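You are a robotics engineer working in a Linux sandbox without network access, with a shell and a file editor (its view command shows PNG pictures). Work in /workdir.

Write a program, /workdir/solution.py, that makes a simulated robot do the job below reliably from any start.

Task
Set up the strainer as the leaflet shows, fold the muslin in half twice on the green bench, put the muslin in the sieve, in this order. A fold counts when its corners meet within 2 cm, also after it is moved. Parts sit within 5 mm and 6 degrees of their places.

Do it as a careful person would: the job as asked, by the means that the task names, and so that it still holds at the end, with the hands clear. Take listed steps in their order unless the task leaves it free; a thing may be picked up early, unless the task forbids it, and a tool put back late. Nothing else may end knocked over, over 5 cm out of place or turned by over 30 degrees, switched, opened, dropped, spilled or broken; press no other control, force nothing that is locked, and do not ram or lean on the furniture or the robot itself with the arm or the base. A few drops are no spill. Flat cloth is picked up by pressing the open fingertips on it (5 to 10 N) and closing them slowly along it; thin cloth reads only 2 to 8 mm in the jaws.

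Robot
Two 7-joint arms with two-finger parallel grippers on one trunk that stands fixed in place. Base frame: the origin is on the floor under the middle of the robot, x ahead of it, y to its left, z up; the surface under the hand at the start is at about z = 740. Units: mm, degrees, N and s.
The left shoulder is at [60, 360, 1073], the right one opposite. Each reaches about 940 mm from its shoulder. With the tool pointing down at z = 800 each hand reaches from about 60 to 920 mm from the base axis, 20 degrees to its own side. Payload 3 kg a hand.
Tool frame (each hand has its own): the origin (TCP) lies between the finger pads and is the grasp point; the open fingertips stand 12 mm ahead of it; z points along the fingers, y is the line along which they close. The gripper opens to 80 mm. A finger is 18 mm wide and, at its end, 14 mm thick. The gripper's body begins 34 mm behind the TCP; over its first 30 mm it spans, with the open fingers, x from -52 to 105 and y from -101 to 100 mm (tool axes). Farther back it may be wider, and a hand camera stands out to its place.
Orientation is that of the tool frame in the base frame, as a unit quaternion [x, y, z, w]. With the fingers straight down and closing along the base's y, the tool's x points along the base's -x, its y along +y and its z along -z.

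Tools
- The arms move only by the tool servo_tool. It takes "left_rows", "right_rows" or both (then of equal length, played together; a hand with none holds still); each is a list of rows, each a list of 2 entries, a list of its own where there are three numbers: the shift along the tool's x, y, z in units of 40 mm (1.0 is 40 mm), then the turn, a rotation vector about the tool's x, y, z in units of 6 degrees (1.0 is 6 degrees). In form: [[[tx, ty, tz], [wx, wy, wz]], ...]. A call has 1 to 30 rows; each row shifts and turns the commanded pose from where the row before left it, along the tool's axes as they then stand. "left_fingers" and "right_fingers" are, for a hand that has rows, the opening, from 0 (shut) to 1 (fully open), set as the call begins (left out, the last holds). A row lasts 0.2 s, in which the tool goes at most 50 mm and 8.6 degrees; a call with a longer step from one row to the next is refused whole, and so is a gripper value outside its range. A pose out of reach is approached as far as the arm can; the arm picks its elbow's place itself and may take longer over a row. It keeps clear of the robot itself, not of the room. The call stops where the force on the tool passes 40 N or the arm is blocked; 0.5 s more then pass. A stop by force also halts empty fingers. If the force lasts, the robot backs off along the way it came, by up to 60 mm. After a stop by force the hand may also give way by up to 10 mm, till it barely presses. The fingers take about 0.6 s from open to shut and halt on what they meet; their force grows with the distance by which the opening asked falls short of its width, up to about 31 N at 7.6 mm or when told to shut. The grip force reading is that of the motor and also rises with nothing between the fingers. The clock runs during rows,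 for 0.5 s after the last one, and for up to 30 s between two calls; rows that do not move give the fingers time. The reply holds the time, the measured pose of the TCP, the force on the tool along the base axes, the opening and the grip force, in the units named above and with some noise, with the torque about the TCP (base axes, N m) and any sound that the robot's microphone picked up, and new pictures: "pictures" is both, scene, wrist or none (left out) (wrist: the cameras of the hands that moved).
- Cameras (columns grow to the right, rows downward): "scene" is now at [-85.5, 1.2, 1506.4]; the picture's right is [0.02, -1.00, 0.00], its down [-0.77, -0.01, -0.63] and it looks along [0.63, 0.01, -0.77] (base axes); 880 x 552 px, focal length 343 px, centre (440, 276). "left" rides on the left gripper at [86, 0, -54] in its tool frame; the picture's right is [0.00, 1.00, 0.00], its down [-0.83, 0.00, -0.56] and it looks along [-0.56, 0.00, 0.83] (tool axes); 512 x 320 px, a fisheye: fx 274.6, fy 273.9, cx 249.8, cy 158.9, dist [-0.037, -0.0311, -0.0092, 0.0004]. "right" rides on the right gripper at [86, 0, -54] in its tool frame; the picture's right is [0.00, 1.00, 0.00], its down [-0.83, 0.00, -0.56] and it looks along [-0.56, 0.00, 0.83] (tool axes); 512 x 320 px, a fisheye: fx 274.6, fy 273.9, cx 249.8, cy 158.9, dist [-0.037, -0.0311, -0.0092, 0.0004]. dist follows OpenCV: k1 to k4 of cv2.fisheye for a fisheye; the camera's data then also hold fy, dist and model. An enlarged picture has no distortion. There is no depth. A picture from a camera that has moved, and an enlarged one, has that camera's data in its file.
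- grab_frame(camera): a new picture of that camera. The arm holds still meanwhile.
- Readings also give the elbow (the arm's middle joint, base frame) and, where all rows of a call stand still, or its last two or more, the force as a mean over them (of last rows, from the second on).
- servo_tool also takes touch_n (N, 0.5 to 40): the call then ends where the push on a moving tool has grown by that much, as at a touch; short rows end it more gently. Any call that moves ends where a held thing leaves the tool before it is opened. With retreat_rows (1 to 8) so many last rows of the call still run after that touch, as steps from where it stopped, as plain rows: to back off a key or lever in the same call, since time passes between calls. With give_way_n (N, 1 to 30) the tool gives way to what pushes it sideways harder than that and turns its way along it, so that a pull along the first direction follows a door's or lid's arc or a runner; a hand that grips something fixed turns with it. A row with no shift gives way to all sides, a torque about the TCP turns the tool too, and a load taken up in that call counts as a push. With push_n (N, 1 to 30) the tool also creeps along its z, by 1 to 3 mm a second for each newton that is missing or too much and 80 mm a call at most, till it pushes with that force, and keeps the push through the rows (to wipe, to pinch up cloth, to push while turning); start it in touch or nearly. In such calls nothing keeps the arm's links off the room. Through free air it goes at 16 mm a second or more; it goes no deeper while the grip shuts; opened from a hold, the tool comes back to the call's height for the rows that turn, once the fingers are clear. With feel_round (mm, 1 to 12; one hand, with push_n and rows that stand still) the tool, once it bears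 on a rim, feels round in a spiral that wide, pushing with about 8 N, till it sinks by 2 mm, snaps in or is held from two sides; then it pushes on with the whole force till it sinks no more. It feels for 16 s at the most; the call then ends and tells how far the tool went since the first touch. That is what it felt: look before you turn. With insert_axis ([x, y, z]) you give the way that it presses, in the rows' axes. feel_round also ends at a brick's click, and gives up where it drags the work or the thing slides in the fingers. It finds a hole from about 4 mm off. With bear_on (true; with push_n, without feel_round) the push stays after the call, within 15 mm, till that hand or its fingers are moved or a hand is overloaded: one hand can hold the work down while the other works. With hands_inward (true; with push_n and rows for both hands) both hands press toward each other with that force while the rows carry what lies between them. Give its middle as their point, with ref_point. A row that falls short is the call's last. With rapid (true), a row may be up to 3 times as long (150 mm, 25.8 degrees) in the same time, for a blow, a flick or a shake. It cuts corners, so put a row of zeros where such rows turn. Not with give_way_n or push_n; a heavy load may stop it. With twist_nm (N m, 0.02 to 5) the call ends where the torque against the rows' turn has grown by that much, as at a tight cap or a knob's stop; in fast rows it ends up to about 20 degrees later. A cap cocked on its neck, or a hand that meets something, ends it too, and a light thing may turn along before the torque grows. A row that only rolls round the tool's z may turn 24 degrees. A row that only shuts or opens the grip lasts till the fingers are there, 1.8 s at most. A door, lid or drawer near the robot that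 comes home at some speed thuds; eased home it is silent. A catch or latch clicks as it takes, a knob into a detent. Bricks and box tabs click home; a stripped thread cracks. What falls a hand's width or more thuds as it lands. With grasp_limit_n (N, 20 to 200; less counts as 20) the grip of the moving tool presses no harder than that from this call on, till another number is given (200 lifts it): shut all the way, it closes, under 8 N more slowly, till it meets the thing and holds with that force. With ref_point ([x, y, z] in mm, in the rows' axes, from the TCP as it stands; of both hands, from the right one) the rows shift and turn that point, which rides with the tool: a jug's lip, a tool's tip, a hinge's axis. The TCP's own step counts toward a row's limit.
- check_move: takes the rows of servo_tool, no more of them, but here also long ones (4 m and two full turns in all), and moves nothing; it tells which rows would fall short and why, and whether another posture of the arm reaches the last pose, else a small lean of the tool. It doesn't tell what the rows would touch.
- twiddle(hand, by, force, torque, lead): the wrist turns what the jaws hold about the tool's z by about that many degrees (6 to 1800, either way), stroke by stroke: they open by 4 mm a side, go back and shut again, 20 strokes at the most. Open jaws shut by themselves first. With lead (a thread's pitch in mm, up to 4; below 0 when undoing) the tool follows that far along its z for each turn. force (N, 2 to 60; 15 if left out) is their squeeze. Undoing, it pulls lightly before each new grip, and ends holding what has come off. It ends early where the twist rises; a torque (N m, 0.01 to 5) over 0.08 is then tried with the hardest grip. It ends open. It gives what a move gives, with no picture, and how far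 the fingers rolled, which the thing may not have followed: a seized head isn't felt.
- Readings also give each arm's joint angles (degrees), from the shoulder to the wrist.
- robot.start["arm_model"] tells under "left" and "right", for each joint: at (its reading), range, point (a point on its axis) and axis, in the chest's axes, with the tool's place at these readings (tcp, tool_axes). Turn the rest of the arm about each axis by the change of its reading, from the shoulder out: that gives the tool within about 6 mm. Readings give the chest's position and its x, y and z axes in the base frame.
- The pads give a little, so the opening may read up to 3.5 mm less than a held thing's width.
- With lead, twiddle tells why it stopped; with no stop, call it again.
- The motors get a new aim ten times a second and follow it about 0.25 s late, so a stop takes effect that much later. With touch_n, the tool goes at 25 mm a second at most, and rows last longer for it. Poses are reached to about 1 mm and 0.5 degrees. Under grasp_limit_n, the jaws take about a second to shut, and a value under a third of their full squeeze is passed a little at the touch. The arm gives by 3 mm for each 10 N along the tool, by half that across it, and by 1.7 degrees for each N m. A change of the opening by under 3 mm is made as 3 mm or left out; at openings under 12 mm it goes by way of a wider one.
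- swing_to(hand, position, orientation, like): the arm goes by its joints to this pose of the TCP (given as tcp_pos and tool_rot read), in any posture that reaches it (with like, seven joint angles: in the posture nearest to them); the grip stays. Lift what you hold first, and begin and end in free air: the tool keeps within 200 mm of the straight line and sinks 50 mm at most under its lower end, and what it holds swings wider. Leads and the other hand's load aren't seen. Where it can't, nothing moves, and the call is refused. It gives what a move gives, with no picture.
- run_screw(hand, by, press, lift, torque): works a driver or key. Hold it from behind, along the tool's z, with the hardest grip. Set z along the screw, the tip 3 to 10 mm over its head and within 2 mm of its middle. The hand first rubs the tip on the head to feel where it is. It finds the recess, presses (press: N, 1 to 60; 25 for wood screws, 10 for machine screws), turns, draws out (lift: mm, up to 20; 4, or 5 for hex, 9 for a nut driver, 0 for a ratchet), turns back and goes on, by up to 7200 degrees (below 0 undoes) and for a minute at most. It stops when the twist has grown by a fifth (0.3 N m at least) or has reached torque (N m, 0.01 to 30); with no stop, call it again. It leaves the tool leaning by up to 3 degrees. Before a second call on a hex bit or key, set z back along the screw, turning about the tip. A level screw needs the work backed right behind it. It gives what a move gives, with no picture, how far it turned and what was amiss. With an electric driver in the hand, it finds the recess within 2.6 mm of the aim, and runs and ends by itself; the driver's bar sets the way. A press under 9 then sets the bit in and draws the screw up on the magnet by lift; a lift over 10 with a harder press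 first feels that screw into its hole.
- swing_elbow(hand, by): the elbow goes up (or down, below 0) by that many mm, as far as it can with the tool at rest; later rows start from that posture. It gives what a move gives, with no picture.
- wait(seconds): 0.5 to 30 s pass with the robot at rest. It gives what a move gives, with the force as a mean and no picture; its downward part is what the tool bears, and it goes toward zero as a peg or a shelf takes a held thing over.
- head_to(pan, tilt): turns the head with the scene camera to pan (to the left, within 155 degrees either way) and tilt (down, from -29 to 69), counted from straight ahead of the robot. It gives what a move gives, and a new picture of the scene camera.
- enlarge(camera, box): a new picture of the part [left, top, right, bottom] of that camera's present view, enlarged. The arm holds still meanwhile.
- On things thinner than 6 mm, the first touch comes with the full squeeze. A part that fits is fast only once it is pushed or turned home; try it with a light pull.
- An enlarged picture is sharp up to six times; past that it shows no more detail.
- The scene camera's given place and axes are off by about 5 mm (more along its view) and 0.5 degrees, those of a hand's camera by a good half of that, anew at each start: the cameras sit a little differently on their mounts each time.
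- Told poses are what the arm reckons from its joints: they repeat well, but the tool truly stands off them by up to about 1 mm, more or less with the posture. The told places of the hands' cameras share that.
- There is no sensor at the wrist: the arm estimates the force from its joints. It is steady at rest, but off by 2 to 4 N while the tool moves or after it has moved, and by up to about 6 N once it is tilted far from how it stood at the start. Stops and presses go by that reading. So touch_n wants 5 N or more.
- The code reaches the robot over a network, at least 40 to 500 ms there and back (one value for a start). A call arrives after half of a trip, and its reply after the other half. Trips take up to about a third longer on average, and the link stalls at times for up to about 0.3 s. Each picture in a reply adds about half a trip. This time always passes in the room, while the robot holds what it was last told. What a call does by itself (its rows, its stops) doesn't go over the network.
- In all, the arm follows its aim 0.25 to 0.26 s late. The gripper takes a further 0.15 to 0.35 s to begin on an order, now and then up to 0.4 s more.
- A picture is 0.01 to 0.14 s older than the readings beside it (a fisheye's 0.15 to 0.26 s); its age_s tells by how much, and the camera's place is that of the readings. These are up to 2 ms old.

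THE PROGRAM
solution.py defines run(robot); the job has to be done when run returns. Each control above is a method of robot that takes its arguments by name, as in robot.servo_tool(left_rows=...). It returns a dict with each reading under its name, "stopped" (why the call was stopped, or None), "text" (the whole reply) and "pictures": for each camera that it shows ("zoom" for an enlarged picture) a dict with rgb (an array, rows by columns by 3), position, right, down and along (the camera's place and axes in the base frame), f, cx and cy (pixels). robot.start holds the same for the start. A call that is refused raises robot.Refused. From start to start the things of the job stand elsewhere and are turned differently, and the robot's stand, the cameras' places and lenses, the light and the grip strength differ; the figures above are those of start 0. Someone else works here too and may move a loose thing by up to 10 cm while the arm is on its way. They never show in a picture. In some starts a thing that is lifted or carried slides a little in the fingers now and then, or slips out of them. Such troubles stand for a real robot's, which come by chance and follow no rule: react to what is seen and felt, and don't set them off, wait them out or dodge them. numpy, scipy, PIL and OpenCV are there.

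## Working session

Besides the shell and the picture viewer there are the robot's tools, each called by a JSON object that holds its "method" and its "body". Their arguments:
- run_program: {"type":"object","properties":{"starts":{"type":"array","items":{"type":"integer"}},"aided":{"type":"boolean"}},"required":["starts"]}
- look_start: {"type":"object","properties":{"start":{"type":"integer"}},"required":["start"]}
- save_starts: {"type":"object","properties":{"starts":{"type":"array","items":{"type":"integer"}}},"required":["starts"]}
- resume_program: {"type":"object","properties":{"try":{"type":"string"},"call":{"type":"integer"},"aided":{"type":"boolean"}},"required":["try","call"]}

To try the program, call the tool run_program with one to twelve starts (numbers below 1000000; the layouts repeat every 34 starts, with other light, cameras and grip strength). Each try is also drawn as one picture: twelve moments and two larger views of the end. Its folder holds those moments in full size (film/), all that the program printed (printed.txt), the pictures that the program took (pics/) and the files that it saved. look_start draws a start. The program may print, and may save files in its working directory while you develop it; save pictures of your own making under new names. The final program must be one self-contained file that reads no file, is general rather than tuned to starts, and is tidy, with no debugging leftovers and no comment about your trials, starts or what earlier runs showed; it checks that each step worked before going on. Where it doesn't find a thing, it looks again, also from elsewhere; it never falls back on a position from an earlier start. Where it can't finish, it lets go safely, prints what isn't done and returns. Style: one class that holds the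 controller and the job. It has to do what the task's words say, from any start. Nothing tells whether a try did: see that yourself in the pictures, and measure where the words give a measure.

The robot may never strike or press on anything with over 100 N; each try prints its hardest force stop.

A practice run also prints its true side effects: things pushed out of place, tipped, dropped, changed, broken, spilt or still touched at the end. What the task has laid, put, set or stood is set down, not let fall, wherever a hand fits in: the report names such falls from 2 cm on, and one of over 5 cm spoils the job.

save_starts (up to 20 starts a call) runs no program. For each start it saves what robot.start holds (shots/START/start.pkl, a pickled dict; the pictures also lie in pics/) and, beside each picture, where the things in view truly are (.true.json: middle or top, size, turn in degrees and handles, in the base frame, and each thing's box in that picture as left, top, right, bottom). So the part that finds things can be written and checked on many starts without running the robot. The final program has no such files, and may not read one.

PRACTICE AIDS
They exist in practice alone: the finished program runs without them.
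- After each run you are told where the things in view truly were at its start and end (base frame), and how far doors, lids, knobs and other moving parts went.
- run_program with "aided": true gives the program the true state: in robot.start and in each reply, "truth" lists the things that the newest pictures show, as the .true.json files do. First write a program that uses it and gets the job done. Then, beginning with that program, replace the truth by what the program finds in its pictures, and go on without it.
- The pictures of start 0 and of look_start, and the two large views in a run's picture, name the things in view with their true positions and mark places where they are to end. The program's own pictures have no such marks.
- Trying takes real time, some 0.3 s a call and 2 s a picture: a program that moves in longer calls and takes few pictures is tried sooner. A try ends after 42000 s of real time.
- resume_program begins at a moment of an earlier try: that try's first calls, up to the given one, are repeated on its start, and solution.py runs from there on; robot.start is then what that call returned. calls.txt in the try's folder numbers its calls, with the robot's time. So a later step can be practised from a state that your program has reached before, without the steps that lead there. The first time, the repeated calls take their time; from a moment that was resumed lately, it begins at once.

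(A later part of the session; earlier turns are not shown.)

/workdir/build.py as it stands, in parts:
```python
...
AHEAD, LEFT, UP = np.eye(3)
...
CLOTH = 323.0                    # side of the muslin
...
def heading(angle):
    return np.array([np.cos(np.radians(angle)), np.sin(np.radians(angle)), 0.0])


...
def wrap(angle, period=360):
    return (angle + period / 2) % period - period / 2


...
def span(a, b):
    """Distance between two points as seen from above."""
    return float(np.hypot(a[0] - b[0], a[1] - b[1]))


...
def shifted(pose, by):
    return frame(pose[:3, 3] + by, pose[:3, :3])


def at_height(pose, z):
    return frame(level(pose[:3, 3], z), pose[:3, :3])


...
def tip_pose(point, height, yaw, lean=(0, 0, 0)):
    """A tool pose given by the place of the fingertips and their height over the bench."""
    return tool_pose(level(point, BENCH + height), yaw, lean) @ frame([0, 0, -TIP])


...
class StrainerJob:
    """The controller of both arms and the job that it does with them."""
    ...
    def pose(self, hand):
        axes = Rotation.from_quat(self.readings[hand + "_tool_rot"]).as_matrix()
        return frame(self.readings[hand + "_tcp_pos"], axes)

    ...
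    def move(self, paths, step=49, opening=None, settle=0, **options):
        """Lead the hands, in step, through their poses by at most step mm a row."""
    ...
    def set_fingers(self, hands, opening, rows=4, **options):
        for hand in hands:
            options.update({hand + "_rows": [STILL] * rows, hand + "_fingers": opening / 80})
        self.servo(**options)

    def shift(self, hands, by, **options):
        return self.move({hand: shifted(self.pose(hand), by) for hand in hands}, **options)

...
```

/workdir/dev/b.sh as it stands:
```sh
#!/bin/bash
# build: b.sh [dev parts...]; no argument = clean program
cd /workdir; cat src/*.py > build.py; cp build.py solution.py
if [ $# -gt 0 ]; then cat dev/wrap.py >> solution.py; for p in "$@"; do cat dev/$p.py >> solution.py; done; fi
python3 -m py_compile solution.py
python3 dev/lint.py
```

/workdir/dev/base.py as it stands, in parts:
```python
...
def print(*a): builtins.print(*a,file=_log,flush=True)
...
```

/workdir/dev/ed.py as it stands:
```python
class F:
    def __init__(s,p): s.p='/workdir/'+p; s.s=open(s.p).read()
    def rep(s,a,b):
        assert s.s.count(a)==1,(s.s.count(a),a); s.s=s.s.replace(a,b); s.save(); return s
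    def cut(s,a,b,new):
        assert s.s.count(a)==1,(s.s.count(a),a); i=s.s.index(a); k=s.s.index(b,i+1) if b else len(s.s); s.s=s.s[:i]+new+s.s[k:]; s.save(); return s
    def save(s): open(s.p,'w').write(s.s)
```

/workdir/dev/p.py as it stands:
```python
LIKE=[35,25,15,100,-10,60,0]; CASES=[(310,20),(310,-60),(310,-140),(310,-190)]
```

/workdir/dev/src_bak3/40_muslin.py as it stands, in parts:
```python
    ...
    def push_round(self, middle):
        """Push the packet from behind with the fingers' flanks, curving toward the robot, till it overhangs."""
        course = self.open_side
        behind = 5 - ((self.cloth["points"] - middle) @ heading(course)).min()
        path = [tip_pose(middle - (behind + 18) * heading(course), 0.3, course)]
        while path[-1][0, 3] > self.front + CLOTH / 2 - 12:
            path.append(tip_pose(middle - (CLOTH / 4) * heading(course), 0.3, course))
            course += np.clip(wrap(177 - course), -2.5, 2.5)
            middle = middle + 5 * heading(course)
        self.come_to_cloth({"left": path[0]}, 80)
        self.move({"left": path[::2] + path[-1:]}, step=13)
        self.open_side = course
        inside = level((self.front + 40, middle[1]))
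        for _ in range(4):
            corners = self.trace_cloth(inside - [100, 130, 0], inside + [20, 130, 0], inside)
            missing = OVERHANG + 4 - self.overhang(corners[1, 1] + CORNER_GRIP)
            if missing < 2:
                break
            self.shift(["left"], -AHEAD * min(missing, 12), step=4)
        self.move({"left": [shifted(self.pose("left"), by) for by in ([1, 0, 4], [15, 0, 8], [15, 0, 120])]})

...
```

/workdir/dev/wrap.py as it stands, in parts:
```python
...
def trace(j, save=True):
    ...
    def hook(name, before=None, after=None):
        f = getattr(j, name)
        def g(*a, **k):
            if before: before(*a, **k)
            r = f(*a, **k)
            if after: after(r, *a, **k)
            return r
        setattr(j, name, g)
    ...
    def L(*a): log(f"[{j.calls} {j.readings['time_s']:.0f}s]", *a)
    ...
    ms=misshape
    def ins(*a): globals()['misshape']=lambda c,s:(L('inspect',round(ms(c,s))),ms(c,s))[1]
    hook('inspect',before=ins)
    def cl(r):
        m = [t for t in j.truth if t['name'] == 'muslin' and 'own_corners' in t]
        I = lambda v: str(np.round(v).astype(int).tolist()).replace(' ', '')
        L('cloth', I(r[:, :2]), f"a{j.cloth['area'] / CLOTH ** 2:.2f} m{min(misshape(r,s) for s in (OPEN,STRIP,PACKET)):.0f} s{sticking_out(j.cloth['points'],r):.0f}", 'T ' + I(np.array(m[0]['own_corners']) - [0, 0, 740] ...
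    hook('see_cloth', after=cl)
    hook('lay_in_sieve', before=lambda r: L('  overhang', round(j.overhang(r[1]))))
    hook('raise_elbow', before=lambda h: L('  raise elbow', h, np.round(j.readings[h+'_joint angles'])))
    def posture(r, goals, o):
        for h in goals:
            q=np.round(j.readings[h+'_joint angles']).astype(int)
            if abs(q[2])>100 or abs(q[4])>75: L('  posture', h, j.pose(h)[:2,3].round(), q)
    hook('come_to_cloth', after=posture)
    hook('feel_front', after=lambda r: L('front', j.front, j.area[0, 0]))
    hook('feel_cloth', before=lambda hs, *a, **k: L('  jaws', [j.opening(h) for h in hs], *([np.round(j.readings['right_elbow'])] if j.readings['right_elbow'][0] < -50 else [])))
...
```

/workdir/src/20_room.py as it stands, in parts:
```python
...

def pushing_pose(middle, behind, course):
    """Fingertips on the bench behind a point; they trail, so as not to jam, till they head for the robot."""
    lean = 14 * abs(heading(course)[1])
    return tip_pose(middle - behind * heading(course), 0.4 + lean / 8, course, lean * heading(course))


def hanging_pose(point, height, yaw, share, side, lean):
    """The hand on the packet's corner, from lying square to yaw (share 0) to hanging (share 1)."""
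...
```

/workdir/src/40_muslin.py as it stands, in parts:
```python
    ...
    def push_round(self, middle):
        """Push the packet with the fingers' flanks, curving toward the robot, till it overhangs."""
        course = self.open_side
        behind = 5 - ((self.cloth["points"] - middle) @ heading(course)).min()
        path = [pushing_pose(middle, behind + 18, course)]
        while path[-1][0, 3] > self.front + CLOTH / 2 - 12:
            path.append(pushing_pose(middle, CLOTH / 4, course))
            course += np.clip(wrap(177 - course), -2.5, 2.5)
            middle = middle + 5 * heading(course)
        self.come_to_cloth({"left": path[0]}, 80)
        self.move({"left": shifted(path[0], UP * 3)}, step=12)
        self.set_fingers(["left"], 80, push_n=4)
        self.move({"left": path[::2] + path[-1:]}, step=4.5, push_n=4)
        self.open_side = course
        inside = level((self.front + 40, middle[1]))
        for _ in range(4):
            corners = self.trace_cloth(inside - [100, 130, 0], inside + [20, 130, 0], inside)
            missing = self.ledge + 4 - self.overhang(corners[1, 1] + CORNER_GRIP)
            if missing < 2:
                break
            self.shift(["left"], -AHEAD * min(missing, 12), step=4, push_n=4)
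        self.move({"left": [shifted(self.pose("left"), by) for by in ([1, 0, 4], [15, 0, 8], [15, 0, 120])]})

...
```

{"method": "resume_program", "body": {"try": "130_start5128", "call": 212}}

```text
start 5128: the program ran to its end; ended at 379 s after 3 calls; force stops 0; side effects: none; picture: runs/131_start5128/film.png
truly, at the start (base frame, mm): straining tub middle [748.0, -579.0, 777.0], turned -145.0 degrees; wooden bearer middle [394.0, 197.0, 759.0], turned 86.0 degrees; wooden bearer middle [400.0, -101.0, 759.0], turned 100.0 degrees; wooden bearer middle [416.0, -430.0, 759.0], turned 91.0 degrees; sieve middle [618.0, 165.0, 758.0], turned -174.0 degrees; muslin middle [617.0, -147.0, 750.0], its own corners [[467.0, -52.0, 741.0], [524.0, -286.0, 741.0], [734.0, -243.0, 741.0], [709.0, 2.0, 741.0]], 57% lying open; green bench top [720.0, -150.0, 740.0], turned -90.0 degrees; sieve top [618.0, 165.0, 744.0], turned -174.0 degrees
truly, at the end (base frame, mm): straining tub middle [747.0, -579.0, 777.0], turned -144.0 degrees; wooden bearer middle [703.0, -519.0, 814.0], turned 36.0 degrees; wooden bearer middle [790.0, -640.0, 814.0], turned 36.0 degrees; wooden bearer middle [748.0, -579.0, 814.0], turned 36.0 degrees; sieve middle [748.0, -580.0, 841.0], turned 126.0 degrees; muslin middle [595.0, 39.0, 744.0], its own corners [[659.0, -41.0, 744.0], [659.0, -42.0, 743.0], [663.0, -46.0, 742.0], [662.0, -44.0, 741.0]], 28% lying open; green bench top [720.0, -150.0, 740.0], turned -90.0 degrees; sieve top [748.0, -580.0, 827.0], turned -144.0 degrees; leaflet middle [881.0, -162.0, 873.0], turned -95.0 degrees
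375.8 None [615.2, 139.7, 757.1] [-2.6, -0.2, 0.3] []
377.2 None [615.4, 140.4, 753.8] [-3.1, 0.2, 4.9] []
378.8 stopped in row 6 (left hand): the force on the tool changed by as much as was asked; the commanded pose now lies on the row's line, as far along as the tool got [614.9, 132.3, 753.8] [-2.6, 0.4, -1.2] []
True
time_s: 378.8
left_tcp_pos: [614.9, 132.3, 753.8]
left_tool_rot: [0.759, 0.639, 0.093, -0.078]
left_ft_force: [-2.6, 0.4, -1.2]
left_ft_torque: [-0.1, -0.27, -0.08]
left_opening: 79.9
left_grip_force: 0.0
left_joint angles: [-0.3, 44.8, 25.9, 107.5, -48.5, 44.6, -41.3]
left_elbow: [336.0, 326.1, 1245.0]
right_tcp_pos: [299.7, -640.1, 1120.1]
right_tool_rot: [-0.175, 0.985, 0.0, 0.001]
right_ft_force: [0.6, -2.2, 1.3]
right_ft_torque: [0.3, -0.08, -0.05]
right_opening: 38.1
right_grip_force: 0.0
right_joint angles: [-49.4, -34.0, 0.0, 144.0, 0.1, 70.0, -69.7]
right_elbow: [-11.2, -277.9, 1381.2]
left joints allow a turn about the tool's z of: [170.0, -220.0]
chest position: [-0.1, -0.2, 1072.8]
chest axes: [[1.0, 0.0, 0.0], [0.0, 1.0, 0.0], [0.0, 0.0, 1.0]]
head pan, tilt: [-1.5, 48.4]
stopped in row 6 (left hand): the force on the tool changed by as much as was asked; the commanded pose now lies on the row's line, as far along as the tool got
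```

```bash
cd /workdir && cat > dev/x7.py <<'E'
def run(robot):
    j=StrainerJob(robot)
    def trial(lean,push,course,touch=10):
        a=np.array([560,260,740.]) if course!=180 else np.array([600,240,740.])
        P=lambda p: tip_pose(p,0.4+abs(lean)/8,course,lean*heading(course))
        j.shift(["left"],UP*40)
        j.move({"left":[shifted(P(a),UP*40)]}); j.move({"left":shifted(P(a),UP*3)},step=12)
        j.set_fingers(["left"],80,push_n=push or 4)
        z=j.pose("left")[2,3]; f0=j.readings['left_ft_force']
        goal=P(a+70*heading(course)); n=0; at=[]
        if not push: goal=at_height(goal,z+0.8); j.shift(["left"],UP*0.8)
        o={'push_n':push} if push else {}
        while n<5 and j.move({"left":goal},step=4.5,touch_n=touch,**o):
            n+=1; at.append(round(70-span(j.pose("left")[:3,3],goal[:3,3])))
        print(lean,push,course,'z',round(z-P(a)[2,3],1),round(j.pose("left")[2,3]-P(a)[2,3],1),f0,'trips',at,j.readings['left_ft_force'])
    for t in [(14,4,-99),(0,4,-99),(25,4,-99),(14,2,-99),(14,0,-99),(7,4,-99),(0,4,180),(0,0,180),(0,2,180)]:
        try: trial(*t)
        except RuntimeError as e: print(t,str(e)[:90])
E
dev/b.sh x7
```

```text
(no output)
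```

{"method": "resume_program", "body": {"try": "130_start5128", "call": 212}}

```text
start 5128: the program ran to its end; ended at 473 s after 81 calls; force stops 0; side effects: none; picture: runs/132_start5128/film.png
truly, at the start (base frame, mm): straining tub middle [748.0, -579.0, 777.0], turned -145.0 degrees; wooden bearer middle [394.0, 197.0, 759.0], turned 86.0 degrees; wooden bearer middle [400.0, -101.0, 759.0], turned 100.0 degrees; wooden bearer middle [416.0, -430.0, 759.0], turned 91.0 degrees; sieve middle [618.0, 165.0, 758.0], turned -174.0 degrees; muslin middle [617.0, -147.0, 750.0], its own corners [[467.0, -52.0, 741.0], [524.0, -286.0, 741.0], [734.0, -243.0, 741.0], [709.0, 2.0, 741.0]], 57% lying open; green bench top [720.0, -150.0, 740.0], turned -90.0 degrees; sieve top [618.0, 165.0, 744.0], turned -174.0 degrees
truly, at the end (base frame, mm): straining tub middle [747.0, -579.0, 777.0], turned -144.0 degrees; wooden bearer middle [703.0, -519.0, 814.0], turned 36.0 degrees; wooden bearer middle [790.0, -640.0, 814.0], turned 36.0 degrees; wooden bearer middle [748.0, -579.0, 814.0], turned 36.0 degrees; sieve middle [748.0, -580.0, 841.0], turned 126.0 degrees; muslin middle [595.0, 39.0, 744.0], its own corners [[659.0, -41.0, 744.0], [659.0, -42.0, 743.0], [663.0, -46.0, 742.0], [662.0, -44.0, 741.0]], 28% lying open; green bench top [720.0, -150.0, 740.0], turned -90.0 degrees; sieve top [748.0, -580.0, 827.0], turned -144.0 degrees
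14 4 -99 z 0.3 0.2 [-3.5, -0.9, 3.6] trips [1, 3, 5, 6, 7] [-1.8, -1.3, 0.1]
0 4 -99 z -0.3 0.0 [-0.6, 0.1, 2.8] trips [1, 3, 5, 7, 14] [-1.1, -0.8, -0.4]
25 4 -99 z 0.5 0.3 [-1.9, -1.1, 2.1] trips [4, 6, 6, 7, 9] [-2.7, -0.2, -1.0]
14 2 -99 z 2.0 0.1 [-2.3, 0.0, 1.1] trips [17, 21, 25, 27, 31] [-1.1, 0.5, -0.5]
14 0 -99 z -0.1 0.1 [-2.8, -0.7, 4.8] trips [2, 3, 7, 20, 25] [-0.9, -2.4, 0.4]
7 4 -99 z 0.2 -0.1 [-4.6, 0.0, 4.8] trips [1, 3, 4, 5, 7] [-2.1, -0.7, -1.0]
0 4 180 z -0.4 -0.2 [-3.7, 1.7, 5.0] trips [13, 17, 19, 23, 35] [-1.7, -0.8, 0.4]
0 0 180 z -0.4 -0.1 [-1.6, 1.6, 5.4] trips [10, 26] [-0.1, 0.4, -1.0]
0 2 180 z 3.0 0.2 [-1.6, -0.6, 1.8] trips [28, 47, 51, 57, 63] [-2.0, -0.9, 0.2]
```

```bash
cd /workdir && cat > dev/x7.py <<'E'
def run(robot):
    j=StrainerJob(robot); j.front=360.7
    def trial(lean,gap,course,touch=10):
        a=np.array([560,260,740.]) if course!=180 else np.array([600,240,740.])
        P=lambda p: tip_pose(p,0.4+abs(lean)/8,course,lean*heading(course))
        j.shift(["left"],UP*40)
        j.move({"left":[shifted(P(a),UP*40)]}); j.move({"left":shifted(P(a),UP*3)},step=12)
        j.set_fingers(["left"],80,push_n=4)
        z=j.pose("left")[2,3]; f0=j.readings['left_ft_force']
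        zs=[]
        while j.pose("left")[2,3]<z+gap-0.15 and len(zs)<6:
            j.shift(["left"],UP*(z+gap-j.pose("left")[2,3])); zs.append(round(j.pose("left")[2,3]-z,1))
        goal=at_height(P(a+70*heading(course)),j.pose("left")[2,3]); n=0; at=[]
        while n<5 and j.move({"left":goal},step=4.5,touch_n=touch):
            n+=1; at.append(round(70-span(j.pose("left")[:3,3],goal[:3,3])))
        print(lean,gap,course,'z',round(z-P(a)[2,3],1),*zs,'end',round(j.pose("left")[2,3]-P(a)[2,3],1),f0,'trips',at)
    for t in [(14,.5,-99),(0,.5,-99),(0,1,-99),(0,.5,180)]:
        try: trial(*t)
        except RuntimeError as e: print(t,str(e)[:90])
    middle=np.array([598.5,39.7,740.]); course=-90-9.0
    pp=lambda m,b,c: tip_pose(m-b*heading(c),0.4,c)
    path=[pp(middle,104,course)]
    while path[-1][0, 3] > j.front + CLOTH / 2 - 12:
        path.append(pp(middle, CLOTH / 4, course))
        course += np.clip(wrap(177 - course), -2.5, 2.5)
        middle = middle + 5 * heading(course)
    j.shift(["left"],UP*60); j.move({"left":shifted(path[0],UP*60)})
    j.move({"left": shifted(path[0], UP * 3)}, step=12)
    j.move({"left": shifted(path[0], UP * .6)}, step=12)
    path=[shifted(p,UP*.6) for p in path[::2] + path[-1:]]
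    for i in range(0,len(path),3):
        t=j.move({"left": path[i:i+3]}, step=4.5, touch_n=10); print(t, j.pose("left")[:3,3].round(1), end=' ')
    j.move({"left": [shifted(j.pose("left"), by) for by in ([1, 0, 4], [15, 0, 8], [15, 0, 120])]})
E
dev/b.sh x7
```

```text
(no output)
```

{"method": "resume_program", "body": {"try": "130_start5128", "call": 212}}

```text
start 5128: the program ran to its end; ended at 449 s after 49 calls; force stops 0; side effects: none; picture: runs/133_start5128/film.png
truly, at the start (base frame, mm): straining tub middle [748.0, -579.0, 777.0], turned -145.0 degrees; wooden bearer middle [394.0, 197.0, 759.0], turned 86.0 degrees; wooden bearer middle [400.0, -101.0, 759.0], turned 100.0 degrees; wooden bearer middle [416.0, -430.0, 759.0], turned 91.0 degrees; sieve middle [618.0, 165.0, 758.0], turned -174.0 degrees; muslin middle [617.0, -147.0, 750.0], its own corners [[467.0, -52.0, 741.0], [524.0, -286.0, 741.0], [734.0, -243.0, 741.0], [709.0, 2.0, 741.0]], 57% lying open; green bench top [720.0, -150.0, 740.0], turned -90.0 degrees; sieve top [618.0, 165.0, 744.0], turned -174.0 degrees
truly, at the end (base frame, mm): straining tub middle [747.0, -579.0, 777.0], turned -144.0 degrees; wooden bearer middle [703.0, -519.0, 814.0], turned 36.0 degrees; wooden bearer middle [790.0, -640.0, 814.0], turned 36.0 degrees; wooden bearer middle [748.0, -579.0, 814.0], turned 36.0 degrees; sieve middle [748.0, -580.0, 841.0], turned 126.0 degrees; muslin middle [422.0, -38.0, 744.0], its own corners [[341.0, -101.0, 741.0], [340.0, -101.0, 740.0], [335.0, -105.0, 738.0], [338.0, -104.0, 737.0]], 27% lying open; green bench top [720.0, -150.0, 740.0], turned -90.0 degrees; sieve top [748.0, -580.0, 827.0], turned -144.0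 degrees; leaflet middle [881.0, -162.0, 873.0], turned -95.0 degrees
14 0.5 -99 z 0.3 0.0 0.0 0.0 1.0 end 1.4 [-3.5, -0.9, 3.6] trips []
0 0.5 -99 z -0.2 0.0 0.0 0.0 1.4 end 0.5 [-1.5, 0.4, 4.5] trips []
0 1 -99 z -0.3 0.1 0.9 end 0.3 [-1.1, 0.6, 6.5] trips []
0 0.5 180 z -0.3 0.0 0.0 0.0 0.0 0.0 0.9 end 0.8 [-3.9, -0.6, 5.0] trips []
False [617.5 102.3 752.6] False [623.9  67.1 753.3] False [621.2  31.  752.9] False [609.   -2.7 752.4] False [588.1 -33.4 753.6] False [561.2 -56.4 753. ] False [531.7 -56.6 752.7] False [506.2 -55.6 753.2]
```

```bash
cd /workdir && ls -d dev/src_bak*; grep -n "def push_round" -A22 dev/src_bak/40_muslin.py 2>/dev/null | cut -c1-130; grep -l "push" dev/e*.py dev/t*.py dev/r*.py | tr '\n' ' '; cat > dev/x7.py <<'E'
def run(robot):
    j=StrainerJob(robot); j.front=360.7
    G=2.3
    middle=np.array([598.5,39.7,740.]); course=-90-9.0
    pp=lambda m,b,c: tip_pose(m-b*heading(c),G,c)
    path=[pp(middle,104,course)]
    while path[-1][0, 3] > j.front + CLOTH / 2 - 12:
        path.append(pp(middle, CLOTH / 4, course))
        course += np.clip(wrap(177 - course), -2.5, 2.5)
        middle = middle + 5 * heading(course)
    j.move({"left": shifted(path[0], UP * 25)}, step=12)
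    j.move({"left": path[0]}, step=12)
    path=path[::2] + path[-1:]
    for i in range(0,len(path),3):
        t=j.move({"left": path[i:i+3]}, step=4.5, touch_n=10); print(t, j.pose("left")[2,3].round(1), end=' ')
    j.move({"left": [shifted(j.pose("left"), by) for by in ([1, 0, 4], [15, 0, 8], [15, 0, 120])]})
E
dev/b.sh x7
```

```text
dev/src_bak1
dev/src_bak3
dev/src_bak4
dev/src_bak5
dev/src_bak6
dev/src_bak7
dev/e1.py dev/e13.py dev/e14.py dev/e16.py dev/e17.py dev/e2.py dev/e8.py dev/r6.py dev/r7.py dev/rows.py 
```

{"method": "resume_program", "body": {"try": "130_start5128", "call": 212}}

```text
start 5128: the program ran to its end; ended at 398 s after 11 calls; force stops 0; side effects: none; picture: runs/134_start5128/film.png
truly, at the start (base frame, mm): straining tub middle [748.0, -579.0, 777.0], turned -145.0 degrees; wooden bearer middle [394.0, 197.0, 759.0], turned 86.0 degrees; wooden bearer middle [400.0, -101.0, 759.0], turned 100.0 degrees; wooden bearer middle [416.0, -430.0, 759.0], turned 91.0 degrees; sieve middle [618.0, 165.0, 758.0], turned -174.0 degrees; muslin middle [617.0, -147.0, 750.0], its own corners [[467.0, -52.0, 741.0], [524.0, -286.0, 741.0], [734.0, -243.0, 741.0], [709.0, 2.0, 741.0]], 57% lying open; green bench top [720.0, -150.0, 740.0], turned -90.0 degrees; sieve top [618.0, 165.0, 744.0], turned -174.0 degrees
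truly, at the end (base frame, mm): straining tub middle [747.0, -579.0, 777.0], turned -144.0 degrees; wooden bearer middle [703.0, -519.0, 814.0], turned 36.0 degrees; wooden bearer middle [790.0, -640.0, 814.0], turned 36.0 degrees; wooden bearer middle [748.0, -579.0, 814.0], turned 36.0 degrees; sieve middle [748.0, -580.0, 841.0], turned 126.0 degrees; muslin middle [432.0, -51.0, 744.0], its own corners [[370.0, -132.0, 743.0], [371.0, -135.0, 743.0], [369.0, -140.0, 742.0], [371.0, -138.0, 741.0]], 27% lying open; green bench top [720.0, -150.0, 740.0], turned -90.0 degrees; sieve top [748.0, -580.0, 827.0], turned -144.0 degrees; leaflet middle [881.0, -162.0, 873.0], turned -95.0 degrees
False 754.8 False 754.1 False 754.0 False 754.6 False 754.3 False 754.3 False 754.7 False 754.5
```

```bash
cd /workdir && grep -h -A22 "def push_round" dev/src_bak1/*.py | cut -c1-130; sed -i 's/G=2.3/G=1.7/' dev/x7.py; dev/b.sh x7
```

```text
grep: dev/src_bak1/*.py: No such file or directory
```

{"method": "resume_program", "body": {"try": "130_start5128", "call": 212}}

```text
start 5128: the program ran to its end; ended at 398 s after 11 calls; force stops 0; side effects: none; picture: runs/135_start5128/film.png
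truly, at the start (base frame, mm): straining tub middle [748.0, -579.0, 777.0], turned -145.0 degrees; wooden bearer middle [394.0, 197.0, 759.0], turned 86.0 degrees; wooden bearer middle [400.0, -101.0, 759.0], turned 100.0 degrees; wooden bearer middle [416.0, -430.0, 759.0], turned 91.0 degrees; sieve middle [618.0, 165.0, 758.0], turned -174.0 degrees; muslin middle [617.0, -147.0, 750.0], its own corners [[467.0, -52.0, 741.0], [524.0, -286.0, 741.0], [734.0, -243.0, 741.0], [709.0, 2.0, 741.0]], 57% lying open; green bench top [720.0, -150.0, 740.0], turned -90.0 degrees; sieve top [618.0, 165.0, 744.0], turned -174.0 degrees
truly, at the end (base frame, mm): straining tub middle [747.0, -579.0, 777.0], turned -144.0 degrees; wooden bearer middle [703.0, -519.0, 814.0], turned 36.0 degrees; wooden bearer middle [790.0, -640.0, 814.0], turned 36.0 degrees; wooden bearer middle [748.0, -579.0, 814.0], turned 36.0 degrees; sieve middle [748.0, -580.0, 841.0], turned 126.0 degrees; muslin middle [422.0, -40.0, 744.0], its own corners [[341.0, -103.0, 741.0], [340.0, -103.0, 740.0], [335.0, -107.0, 738.0], [338.0, -106.0, 737.0]], 28% lying open; green bench top [720.0, -150.0, 740.0], turned -90.0 degrees; sieve top [748.0, -580.0, 827.0], turned -144.0 degrees; leaflet middle [881.0, -162.0, 873.0], turned -95.0 degrees
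False 752.8 False 754.9 False 753.4 False 753.8 False 753.7 False 753.3 False 754.2 False 753.4
```

```bash
cd /workdir && python3 - <<'E'
exec(open('/workdir/dev/ed.py').read())
f=F('src/20_room.py')
f.rep('''def pushing_pose(middle, behind, course):
    """Fingertips on the bench behind a point; they trail, so as not to jam, till they head for the robot."""
    lean = 14 * abs(heading(course)[1])
    return tip_pose(middle - behind * heading(course), 0.4 + lean / 8, course, lean * heading(course))


''','')
f=F('src/40_muslin.py')
f.rep('''        path = [pushing_pose(middle, behind + 18, course)]
''','''        path = [tip_pose(middle - (behind + 18) * heading(course), 0, course)]
''')
f.rep('''            path.append(pushing_pose(middle, CLOTH / 4, course))
''','''            path.append(tip_pose(middle - CLOTH / 4 * heading(course), 0, course))
''')
f.rep('''        self.move({"left": shifted(path[0], UP * 3)}, step=12)
        self.set_fingers(["left"], 80, push_n=4)
        self.move({"left": path[::2] + path[-1:]}, step=4.5, push_n=4)
''','''        self.move({"left": shifted(path[0], UP * 4)}, step=12)
        if not self.shift(["left"], -UP * 12, step=1, touch_n=6):
            raise RuntimeError("the bench was not felt")
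        skimming = self.pose("left")[2, 3] + 0.7
        self.move({"left": [at_height(pose, skimming) for pose in path[::2] + path[-1:]]}, step=4.5)
''')
f.rep('''min(missing, 12), step=4, push_n=4)''','''min(missing, 12), step=4)''')
f=F('dev/wrap.py')
f.rep('''    hook('lay_in_sieve', before''','''    def pr(*a): j.zs=[]
    j.zs=[]
    hook('servo', after=lambda r,**k: j.zs.append(round(float(j.pose('left')[2,3])-752,1)))
    hook('push_round', before=pr, after=lambda r,*a: L('  push', *[z for z in j.zs if z<20]))
    hook('lay_in_sieve', before''')
E
dev/b.sh full; grep -h -B1 "overhang" runs/130_*/log.txt runs/129_*/log.txt | grep -v "^--" | cut -d']' -f2- | paste - - | cut -c1-120; cat dev/sb.sh
```

```text
 cloth [[254,34],[225,-114],[384,-144],[416,2]] a0.25 m7 s9 	   overhang 29
 cloth [[404,38],[375,-110],[536,-140],[572,6]] a0.26 m8 s9 	   overhang 28
 cloth [[448,-49],[428,-199],[586,-220],[616,-68]] a0.26 m7 s9 	   overhang 30
 cloth [[300,132],[282,-20],[435,-47],[470,106]] a0.25 m7 s7 	   overhang 25
 cloth [[400,24],[375,-121],[536,-150],[568,-2]] a0.26 m9 s10 	   overhang 30
 cloth [[249,73],[228,-78],[382,-106],[416,48]] a0.26 m6 s8 	   overhang 29
 cloth [[404,49],[378,-100],[532,-131],[570,25]] a0.26 m7 s8 	   overhang 29
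 cloth [[297,80],[278,-72],[435,-98],[465,52]] a0.26 m6 s8 	   overhang 29
 cloth [[357,52],[330,-96],[484,-130],[524,25]] a0.26 m7 s7 	   overhang 26
 cloth [[402,38],[372,-110],[531,-142],[570,4]] a0.25 m8 s8 	   overhang 31
 cloth [[402,36],[378,-113],[534,-142],[570,7]] a0.26 m7 s8 	   overhang 29
 cloth [[429,-28],[435,-180],[602,-188],[598,-28]] a0.26 m6 s6 	   overhang 30
 cloth [[332,28],[334,-127],[498,-134],[501,24]] a0.27 m6 s7 	   overhang 28
 cloth [[357,19],[330,-132],[484,-154],[516,-5]] a0.25 m8 s10 	   overhang 30
 cloth [[404,14],[378,-138],[536,-156],[562,-6]] a0.25 m8 s7 	   overhang 29
 cloth [[249,37],[228,-116],[384,-142],[410,12]] a0.25 m4 s6 	   overhang 29
 cloth [[300,111],[279,-40],[435,-70],[466,82]] a0.26 m6 s7 	   overhang 28
 cloth [[399,28],[378,-123],[536,-147],[568,2]] a0.26 m7 s9 	   overhang 29
 cloth [[294,52],[278,-100],[430,-126],[464,26]] a0.26 m7 s7 	   overhang 31
 cloth [[300,102],[276,-53],[432,-70],[462,78]] a0.25 m9 s9 	   overhang 32
 cloth [[446,-40],[428,-190],[586,-212],[618,-62]] a0.27 m8 s14 	   overhang 30
 cloth [[428,-64],[438,-218],[602,-220],[597,-60]] a0.26 m6 s9 	   overhang 28
 cloth [[298,34],[279,-118],[435,-142],[468,8]] a0.26 m7 s10 	   overhang 28
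#!/bin/bash
cd /workdir; p=${1:-$(ls runs | tail -1 | cut -c1-3)}
for d in runs/$p*; do echo "${d##*start}: $(cat $d/log.txt $d/printed.txt 2>/dev/null | grep -E "Setback|Not done|While|Error|slide|tip up|seated|nudge" | sed -E 's/^\[([0-9]+) [0-9]+s\]/\1/; s/PRINT //; s/Setback: //; s/stopped in row [0-9]+ //; s/; the commanded.*//; s/ \(the readings.*//; s/(tip up|slide).*/\1/; s/the muslin is not in the jaws as it should be/pinch/; s/.(right|left) hand.: the held thing left the tool/DROP/' | head -12 | tr '\n' ';')"; done
```

{"method": "run_program", "body": {"starts": [6120,6121,6122,6123,6124,6125,6126,6127,6128,6129,6130,6131]}}

```text
start 6120: the program ran to its end; ended at 1680 s after 880 calls; force stops 0; side effects: none; picture: runs/136_start6120/film.png
truly, at the start (base frame, mm): straining tub middle [554.0, -413.0, 777.0], turned 18.0 degrees; wooden bearer middle [400.0, 216.0, 759.0], turned -91.0 degrees; wooden bearer middle [351.0, -52.0, 759.0], turned -86.0 degrees; wooden bearer middle [363.0, -492.0, 759.0], turned 87.0 degrees; sieve middle [610.0, 241.0, 758.0], turned -105.0 degrees; muslin middle [567.0, -97.0, 750.0], its own corners [[417.0, -2.0, 741.0], [474.0, -237.0, 741.0], [684.0, -193.0, 741.0], [659.0, 52.0, 741.0]], 57% lying open; green bench top [670.0, -100.0, 740.0], turned -90.0 degrees; sieve top [610.0, 241.0, 744.0], turned -105.0 degrees; leaflet middle [851.0, -154.0, 873.0], turned -95.0 degrees
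truly, at the end (base frame, mm): straining tub middle [553.0, -411.0, 777.0], turned 18.0 degrees; wooden bearer middle [553.0, -410.0, 814.0], turned -162.0 degrees; wooden bearer middle [575.0, -482.0, 814.0], turned -162.0 degrees; wooden bearer middle [530.0, -339.0, 814.0], turned 18.0 degrees; sieve middle [554.0, -413.0, 841.0], turned 18.0 degrees; muslin middle [567.0, -97.0, 750.0], its own corners [[417.0, -2.0, 741.0], [474.0, -237.0, 741.0], [684.0, -193.0, 741.0], [659.0, 52.0, 741.0]], 57% lying open; green bench top [670.0, -100.0, 740.0], turned -90.0 degrees; sieve top [554.0, -413.0, 827.0], turned 18.0 degrees

start 6121: the program ran to its end; ended at 592 s after 285 calls; force stops 0; side effects: none; picture: runs/136_start6121/film.png
truly, at the start (base frame, mm): straining tub middle [766.0, -485.0, 777.0], turned -72.0 degrees; wooden bearer middle [467.0, 253.0, 759.0], turned -91.0 degrees; wooden bearer middle [476.0, -67.0, 759.0], turned -88.0 degrees; wooden bearer middle [516.0, -384.0, 759.0], turned -90.0 degrees; sieve middle [691.0, 249.0, 758.0], turned 43.0 degrees; muslin middle [678.0, -108.0, 740.0], its own corners [[482.0, 24.0, 741.0], [545.0, -293.0, 741.0], [863.0, -237.0, 741.0], [800.0, 80.0, 741.0]], 100% lying open; green bench top [770.0, -100.0, 740.0], turned -90.0 degrees; sieve top [691.0, 249.0, 744.0], turned 43.0 degrees; leaflet middle [994.0, -62.0, 873.0], turned -92.0 degrees
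truly, at the end (base frame, mm): straining tub middle [767.0, -485.0, 777.0], turned -71.0 degrees; wooden bearer middle [838.0, -461.0, 814.0], turned -71.0 degrees; wooden bearer middle [696.0, -508.0, 814.0], turned 109.0 degrees; wooden bearer middle [767.0, -484.0, 814.0], turned -71.0 degrees; sieve middle [768.0, -484.0, 841.0], turned 19.0 degrees; muslin middle [774.0, -475.0, 831.0], its own corners [[826.0, -385.0, 830.0], [827.0, -381.0, 829.0], [828.0, -386.0, 828.0], [830.0, -390.0, 828.0]], 28% lying open; green bench top [770.0, -100.0, 740.0], turned -90.0 degrees; sieve top [768.0, -484.0, 827.0], turned -71.0 degrees

start 6122: the program ran to its end; ended at 547 s after 296 calls; force stops 0; side effects: none; picture: runs/136_start6122/film.png
truly, at the start (base frame, mm): straining tub middle [615.0, -385.0, 777.0], turned -19.0 degrees; wooden bearer middle [444.0, 285.0, 759.0], turned 95.0 degrees; wooden bearer middle [385.0, -25.0, 759.0], turned -93.0 degrees; wooden bearer middle [391.0, -322.0, 759.0], turned -92.0 degrees; sieve middle [636.0, 266.0, 758.0], turned -85.0 degrees; muslin middle [579.0, -69.0, 740.0], its own corners [[400.0, 84.0, 741.0], [427.0, -238.0, 741.0], [750.0, -217.0, 741.0], [722.0, 105.0, 741.0]], 100% lying open; green bench top [670.0, -50.0, 740.0], turned -90.0 degrees; sieve top [636.0, 266.0, 744.0], turned -85.0 degrees
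truly, at the end (base frame, mm): straining tub middle [615.0, -383.0, 777.0], turned -19.0 degrees; wooden bearer middle [591.0, -454.0, 814.0], turned -19.0 degrees; wooden bearer middle [615.0, -383.0, 814.0], turned 161.0 degrees; wooden bearer middle [640.0, -312.0, 814.0], turned -19.0 degrees; sieve middle [615.0, -383.0, 841.0], turned -109.0 degrees; muslin middle [634.0, -397.0, 831.0], its own corners [[668.0, -499.0, 831.0], [671.0, -494.0, 829.0], [665.0, -494.0, 829.0], [664.0, -490.0, 828.0]], 27% lying open; green bench top [670.0, -50.0, 740.0], turned -90.0 degrees; sieve top [615.0, -383.0, 827.0], turned -19.0 degrees

start 6123: the program ran to its end; ended at 800 s after 399 calls; force stops 0; side effects: none; picture: runs/136_start6123/film.png
truly, at the start (base frame, mm): straining tub middle [687.0, -312.0, 777.0], turned 0.0 degrees; wooden bearer middle [439.0, 432.0, 759.0], turned 92.0 degrees; wooden bearer middle [394.0, 100.0, 759.0], turned -91.0 degrees; wooden bearer middle [468.0, -277.0, 759.0], turned -117.0 degrees; sieve middle [609.0, 371.0, 758.0], turned 2.0 degrees; muslin middle [617.0, 53.0, 750.0], its own corners [[467.0, 148.0, 741.0], [524.0, -86.0, 741.0], [734.0, -43.0, 741.0], [709.0, 202.0, 741.0]], 57% lying open; green bench top [720.0, 50.0, 740.0], turned -90.0 degrees; sieve top [609.0, 371.0, 744.0], turned 2.0 degrees
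truly, at the end (base frame, mm): straining tub middle [688.0, -311.0, 777.0], turned 1.0 degrees; wooden bearer middle [687.0, -236.0, 814.0], turned 1.0 degrees; wooden bearer middle [687.0, -311.0, 814.0], turned -179.0 degrees; wooden bearer middle [688.0, -386.0, 814.0], turned -179.0 degrees; sieve middle [689.0, -312.0, 841.0], turned -90.0 degrees; muslin middle [708.0, -318.0, 831.0], its own corners [[768.0, -403.0, 830.0], [772.0, -399.0, 829.0], [775.0, -399.0, 828.0], [770.0, -400.0, 828.0]], 27% lying open; green bench top [720.0, 50.0, 740.0], turned -90.0 degrees; sieve top [689.0, -312.0, 827.0], turned 0.0 degrees

start 6124: the program ran to its end; ended at 476 s after 254 calls; force stops 0; side effects: none; picture: runs/136_start6124/film.png
truly, at the start (base frame, mm): straining tub middle [641.0, -323.0, 777.0], turned -108.0 degrees; wooden bearer middle [436.0, 335.0, 759.0], turned -83.0 degrees; wooden bearer middle [413.0, 22.0, 759.0], turned -98.0 degrees; wooden bearer middle [433.0, -307.0, 759.0], turned 92.0 degrees; sieve middle [644.0, 362.0, 758.0], turned 53.0 degrees; muslin middle [664.0, 8.0, 740.0], its own corners [[470.0, 142.0, 741.0], [529.0, -175.0, 741.0], [847.0, -123.0, 741.0], [788.0, 195.0, 741.0]], 100% lying open; green bench top [720.0, 0.0, 740.0], turned -90.0 degrees; sieve top [644.0, 362.0, 744.0], turned 53.0 degrees
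truly, at the end (base frame, mm): straining tub middle [640.0, -323.0, 777.0], turned -108.0 degrees; wooden bearer middle [640.0, -324.0, 814.0], turned -108.0 degrees; wooden bearer middle [711.0, -347.0, 814.0], turned -108.0 degrees; wooden bearer middle [570.0, -299.0, 814.0], turned -108.0 degrees; sieve middle [640.0, -324.0, 841.0], turned -18.0 degrees; muslin middle [660.0, -333.0, 832.0], its own corners [[692.0, -427.0, 831.0], [693.0, -427.0, 830.0], [692.0, -431.0, 829.0], [693.0, -432.0, 828.0]], 27% lying open; green bench top [720.0, 0.0, 740.0], turned -90.0 degrees; sieve top [640.0, -324.0, 827.0], turned -108.0 degrees

start 6125: the program ran to its end; ended at 541 s after 258 calls; force stops 0; side effects: none; picture: runs/136_start6125/film.png
truly, at the start (base frame, mm): straining tub middle [642.0, -455.0, 777.0], turned -106.0 degrees; wooden bearer middle [400.0, 319.0, 759.0], turned 88.0 degrees; wooden bearer middle [382.0, -30.0, 759.0], turned -93.0 degrees; wooden bearer middle [427.0, -324.0, 759.0], turned -79.0 degrees; sieve middle [583.0, 252.0, 758.0], turned 167.0 degrees; muslin middle [567.0, -47.0, 750.0], its own corners [[417.0, 48.0, 741.0], [474.0, -187.0, 741.0], [684.0, -144.0, 741.0], [659.0, 102.0, 741.0]], 57% lying open; green bench top [670.0, -50.0, 740.0], turned -90.0 degrees; sieve top [583.0, 252.0, 744.0], turned 167.0 degrees
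truly, at the end (base frame, mm): straining tub middle [642.0, -455.0, 777.0], turned -106.0 degrees; wooden bearer middle [570.0, -434.0, 814.0], turned 74.0 degrees; wooden bearer middle [713.0, -476.0, 814.0], turned -106.0 degrees; wooden bearer middle [642.0, -455.0, 814.0], turned 74.0 degrees; sieve middle [641.0, -455.0, 841.0], turned 164.0 degrees; muslin middle [653.0, -466.0, 831.0], its own corners [[687.0, -564.0, 831.0], [694.0, -563.0, 830.0], [693.0, -565.0, 829.0], [692.0, -565.0, 828.0]], 28% lying open; green bench top [670.0, -50.0, 740.0], turned -90.0 degrees; sieve top [641.0, -455.0, 827.0], turned -106.0 degrees

start 6126: the program ran to its end; ended at 472 s after 249 calls; force stops 0; side effects: none; picture: runs/136_start6126/film.png
truly, at the start (base frame, mm): straining tub middle [636.0, -352.0, 777.0], turned 82.0 degrees; wooden bearer middle [385.0, 365.0, 759.0], turned 94.0 degrees; wooden bearer middle [385.0, -21.0, 759.0], turned -96.0 degrees; wooden bearer middle [432.0, -399.0, 759.0], turned 93.0 degrees; sieve middle [568.0, 367.0, 758.0], turned -92.0 degrees; muslin middle [550.0, 25.0, 740.0], its own corners [[362.0, 165.0, 741.0], [409.0, -151.0, 741.0], [729.0, -111.0, 741.0], [678.0, 208.0, 741.0]], 100% lying open; green bench top [670.0, 0.0, 740.0], turned -90.0 degrees; sieve top [568.0, 367.0, 744.0], turned -92.0 degrees; leaflet middle [873.0, 77.0, 873.0], turned -80.0 degrees
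truly, at the end (base frame, mm): straining tub middle [636.0, -353.0, 777.0], turned 81.0 degrees; wooden bearer middle [709.0, -365.0, 814.0], turned 81.0 degrees; wooden bearer middle [562.0, -342.0, 814.0], turned -99.0 degrees; wooden bearer middle [636.0, -353.0, 814.0], turned 81.0 degrees; sieve middle [636.0, -353.0, 841.0], turned 171.0 degrees; muslin middle [657.0, -362.0, 831.0], its own corners [[707.0, -455.0, 830.0], [707.0, -451.0, 829.0], [703.0, -452.0, 829.0], [700.0, -451.0, 828.0]], 27% lying open; green bench top [670.0, 0.0, 740.0], turned -90.0 degrees; sieve top [636.0, -353.0, 827.0], turned 81.0 degrees

start 6127: the program ran to its end; ended at 581 s after 299 calls; force stops 0; side effects: none; picture: runs/136_start6127/film.png
truly, at the start (base frame, mm): straining tub middle [584.0, -418.0, 777.0], turned 122.0 degrees; wooden bearer middle [442.0, 334.0, 759.0], turned -94.0 degrees; wooden bearer middle [443.0, -79.0, 759.0], turned -87.0 degrees; wooden bearer middle [623.0, -195.0, 759.0], turned 0.0 degrees; sieve middle [603.0, 350.0, 758.0], turned -90.0 degrees; muslin middle [617.0, 3.0, 750.0], its own corners [[467.0, 98.0, 741.0], [524.0, -136.0, 741.0], [734.0, -93.0, 741.0], [709.0, 152.0, 741.0]], 57% lying open; green bench top [720.0, 0.0, 740.0], turned -90.0 degrees; sieve top [603.0, 350.0, 744.0], turned -90.0 degrees
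truly, at the end (base frame, mm): straining tub middle [585.0, -416.0, 777.0], turned 122.0 degrees; wooden bearer middle [521.0, -456.0, 814.0], turned 123.0 degrees; wooden bearer middle [648.0, -376.0, 814.0], turned 122.0 degrees; wooden bearer middle [584.0, -415.0, 814.0], turned 123.0 degrees; sieve middle [585.0, -415.0, 841.0], turned -57.0 degrees; muslin middle [587.0, -431.0, 831.0], its own corners [[549.0, -529.0, 830.0], [552.0, -528.0, 830.0], [550.0, -531.0, 829.0], [551.0, -531.0, 828.0]], 28% lying open; green bench top [720.0, 0.0, 740.0], turned -90.0 degrees; sieve top [585.0, -415.0, 827.0], turned 123.0 degrees

start 6128: the program ran to its end; ended at 630 s after 330 calls; force stops 0; side effects: none; picture: runs/136_start6128/film.png
truly, at the start (base frame, mm): straining tub middle [562.0, -428.0, 777.0], turned 161.0 degrees; wooden bearer middle [338.0, 210.0, 759.0], turned -85.0 degrees; wooden bearer middle [321.0, -109.0, 759.0], turned -78.0 degrees; wooden bearer middle [312.0, -434.0, 759.0], turned -88.0 degrees; sieve middle [558.0, 233.0, 758.0], turned 116.0 degrees; muslin middle [573.0, -99.0, 740.0], its own corners [[391.0, 51.0, 741.0], [423.0, -270.0, 741.0], [745.0, -245.0, 741.0], [713.0, 77.0, 741.0]], 100% lying open; green bench top [620.0, -100.0, 740.0], turned -90.0 degrees; sieve top [558.0, 233.0, 744.0], turned 116.0 degrees
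truly, at the end (base frame, mm): straining tub middle [561.0, -428.0, 777.0], turned 162.0 degrees; wooden bearer middle [562.0, -429.0, 814.0], turned 161.0 degrees; wooden bearer middle [537.0, -499.0, 814.0], turned 162.0 degrees; wooden bearer middle [586.0, -358.0, 814.0], turned -19.0 degrees; sieve middle [562.0, -429.0, 841.0], turned -18.0 degrees; muslin middle [548.0, -442.0, 831.0], its own corners [[450.0, -481.0, 830.0], [452.0, -482.0, 829.0], [453.0, -477.0, 828.0], [454.0, -475.0, 828.0]], 27% lying open; green bench top [620.0, -100.0, 740.0], turned -90.0 degrees; sieve top [562.0, -429.0, 827.0], turned 162.0 degrees

start 6129: the program ran to its end; ended at 666 s after 307 calls; force stops 0; side effects: none; picture: runs/136_start6129/film.png
truly, at the start (base frame, mm): straining tub middle [756.0, -397.0, 777.0], turned 119.0 degrees; wooden bearer middle [452.0, 373.0, 759.0], turned -70.0 degrees; wooden bearer middle [436.0, -8.0, 759.0], turned -96.0 degrees; wooden bearer middle [499.0, -254.0, 759.0], turned -92.0 degrees; sieve middle [667.0, 384.0, 758.0], turned -167.0 degrees; muslin middle [635.0, -10.0, 740.0], its own corners [[459.0, 146.0, 741.0], [479.0, -173.0, 741.0], [802.0, -161.0, 741.0], [781.0, 162.0, 741.0]], 100% lying open; green bench top [720.0, 0.0, 740.0], turned -90.0 degrees; sieve top [667.0, 384.0, 744.0], turned -167.0 degrees; leaflet middle [926.0, 12.0, 873.0], turned -91.0 degrees
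truly, at the end (base frame, mm): straining tub middle [759.0, -396.0, 777.0], turned 120.0 degrees; wooden bearer middle [758.0, -395.0, 814.0], turned 120.0 degrees; wooden bearer middle [823.0, -358.0, 814.0], turned 120.0 degrees; wooden bearer middle [694.0, -433.0, 814.0], turned 120.0 degrees; sieve middle [758.0, -396.0, 841.0], turned -150.0 degrees; muslin middle [756.0, -383.0, 831.0], its own corners [[791.0, -290.0, 830.0], [789.0, -291.0, 829.0], [792.0, -282.0, 828.0], [795.0, -285.0, 828.0]], 28% lying open; green bench top [720.0, 0.0, 740.0], turned -90.0 degrees; sieve top [758.0, -396.0, 827.0], turned 120.0 degrees

start 6130: the program ran to its end; ended at 568 s after 294 calls; force stops 0; side effects: none; picture: runs/136_start6130/film.png
truly, at the start (base frame, mm): straining tub middle [751.0, -448.0, 777.0], turned 117.0 degrees; wooden bearer middle [489.0, 422.0, 759.0], turned 81.0 degrees; wooden bearer middle [438.0, -4.0, 759.0], turned -91.0 degrees; wooden bearer middle [518.0, -384.0, 759.0], turned 81.0 degrees; sieve middle [687.0, 338.0, 758.0], turned 10.0 degrees; muslin middle [667.0, 3.0, 750.0], its own corners [[517.0, 98.0, 741.0], [574.0, -136.0, 741.0], [784.0, -93.0, 741.0], [759.0, 152.0, 741.0]], 57% lying open; green bench top [770.0, 0.0, 740.0], turned -90.0 degrees; sieve top [687.0, 338.0, 744.0], turned 10.0 degrees
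truly, at the end (base frame, mm): straining tub middle [751.0, -448.0, 777.0], turned 117.0 degrees; wooden bearer middle [684.0, -482.0, 814.0], turned -63.0 degrees; wooden bearer middle [819.0, -414.0, 814.0], turned 117.0 degrees; wooden bearer middle [752.0, -448.0, 814.0], turned -63.0 degrees; sieve middle [751.0, -449.0, 841.0], turned 27.0 degrees; muslin middle [748.0, -430.0, 831.0], its own corners [[793.0, -341.0, 833.0], [794.0, -339.0, 832.0], [795.0, -338.0, 831.0], [797.0, -341.0, 828.0]], 27% lying open; green bench top [770.0, 0.0, 740.0], turned -90.0 degrees; sieve top [751.0, -449.0, 827.0], turned 117.0 degrees

start 6131: the program ran to its end; ended at 465 s after 230 calls; force stops 0; side effects: none; picture: runs/136_start6131/film.png
truly, at the start (base frame, mm): straining tub middle [671.0, -499.0, 777.0], turned 38.0 degrees; wooden bearer middle [419.0, 245.0, 759.0], turned -92.0 degrees; wooden bearer middle [439.0, -148.0, 759.0], turned -85.0 degrees; wooden bearer middle [391.0, -390.0, 759.0], turned -91.0 degrees; sieve middle [612.0, 247.0, 758.0], turned -8.0 degrees; muslin middle [617.0, -97.0, 750.0], its own corners [[467.0, -2.0, 741.0], [524.0, -236.0, 741.0], [734.0, -193.0, 741.0], [709.0, 52.0, 741.0]], 57% lying open; green bench top [720.0, -100.0, 740.0], turned -90.0 degrees; sieve top [612.0, 247.0, 744.0], turned -8.0 degrees
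truly, at the end (base frame, mm): straining tub middle [671.0, -499.0, 777.0], turned 39.0 degrees; wooden bearer middle [624.0, -440.0, 814.0], turned -141.0 degrees; wooden bearer middle [671.0, -499.0, 814.0], turned -142.0 degrees; wooden bearer middle [717.0, -558.0, 814.0], turned -141.0 degrees; sieve middle [671.0, -499.0, 841.0], turned -52.0 degrees; muslin middle [678.0, -518.0, 831.0], its own corners [[653.0, -620.0, 830.0], [655.0, -619.0, 829.0], [650.0, -614.0, 829.0], [648.0, -610.0, 828.0]], 27% lying open; green bench top [720.0, -100.0, 740.0], turned -90.0 degrees; sieve top [671.0, -499.0, 827.0], turned 38.0 degrees
```

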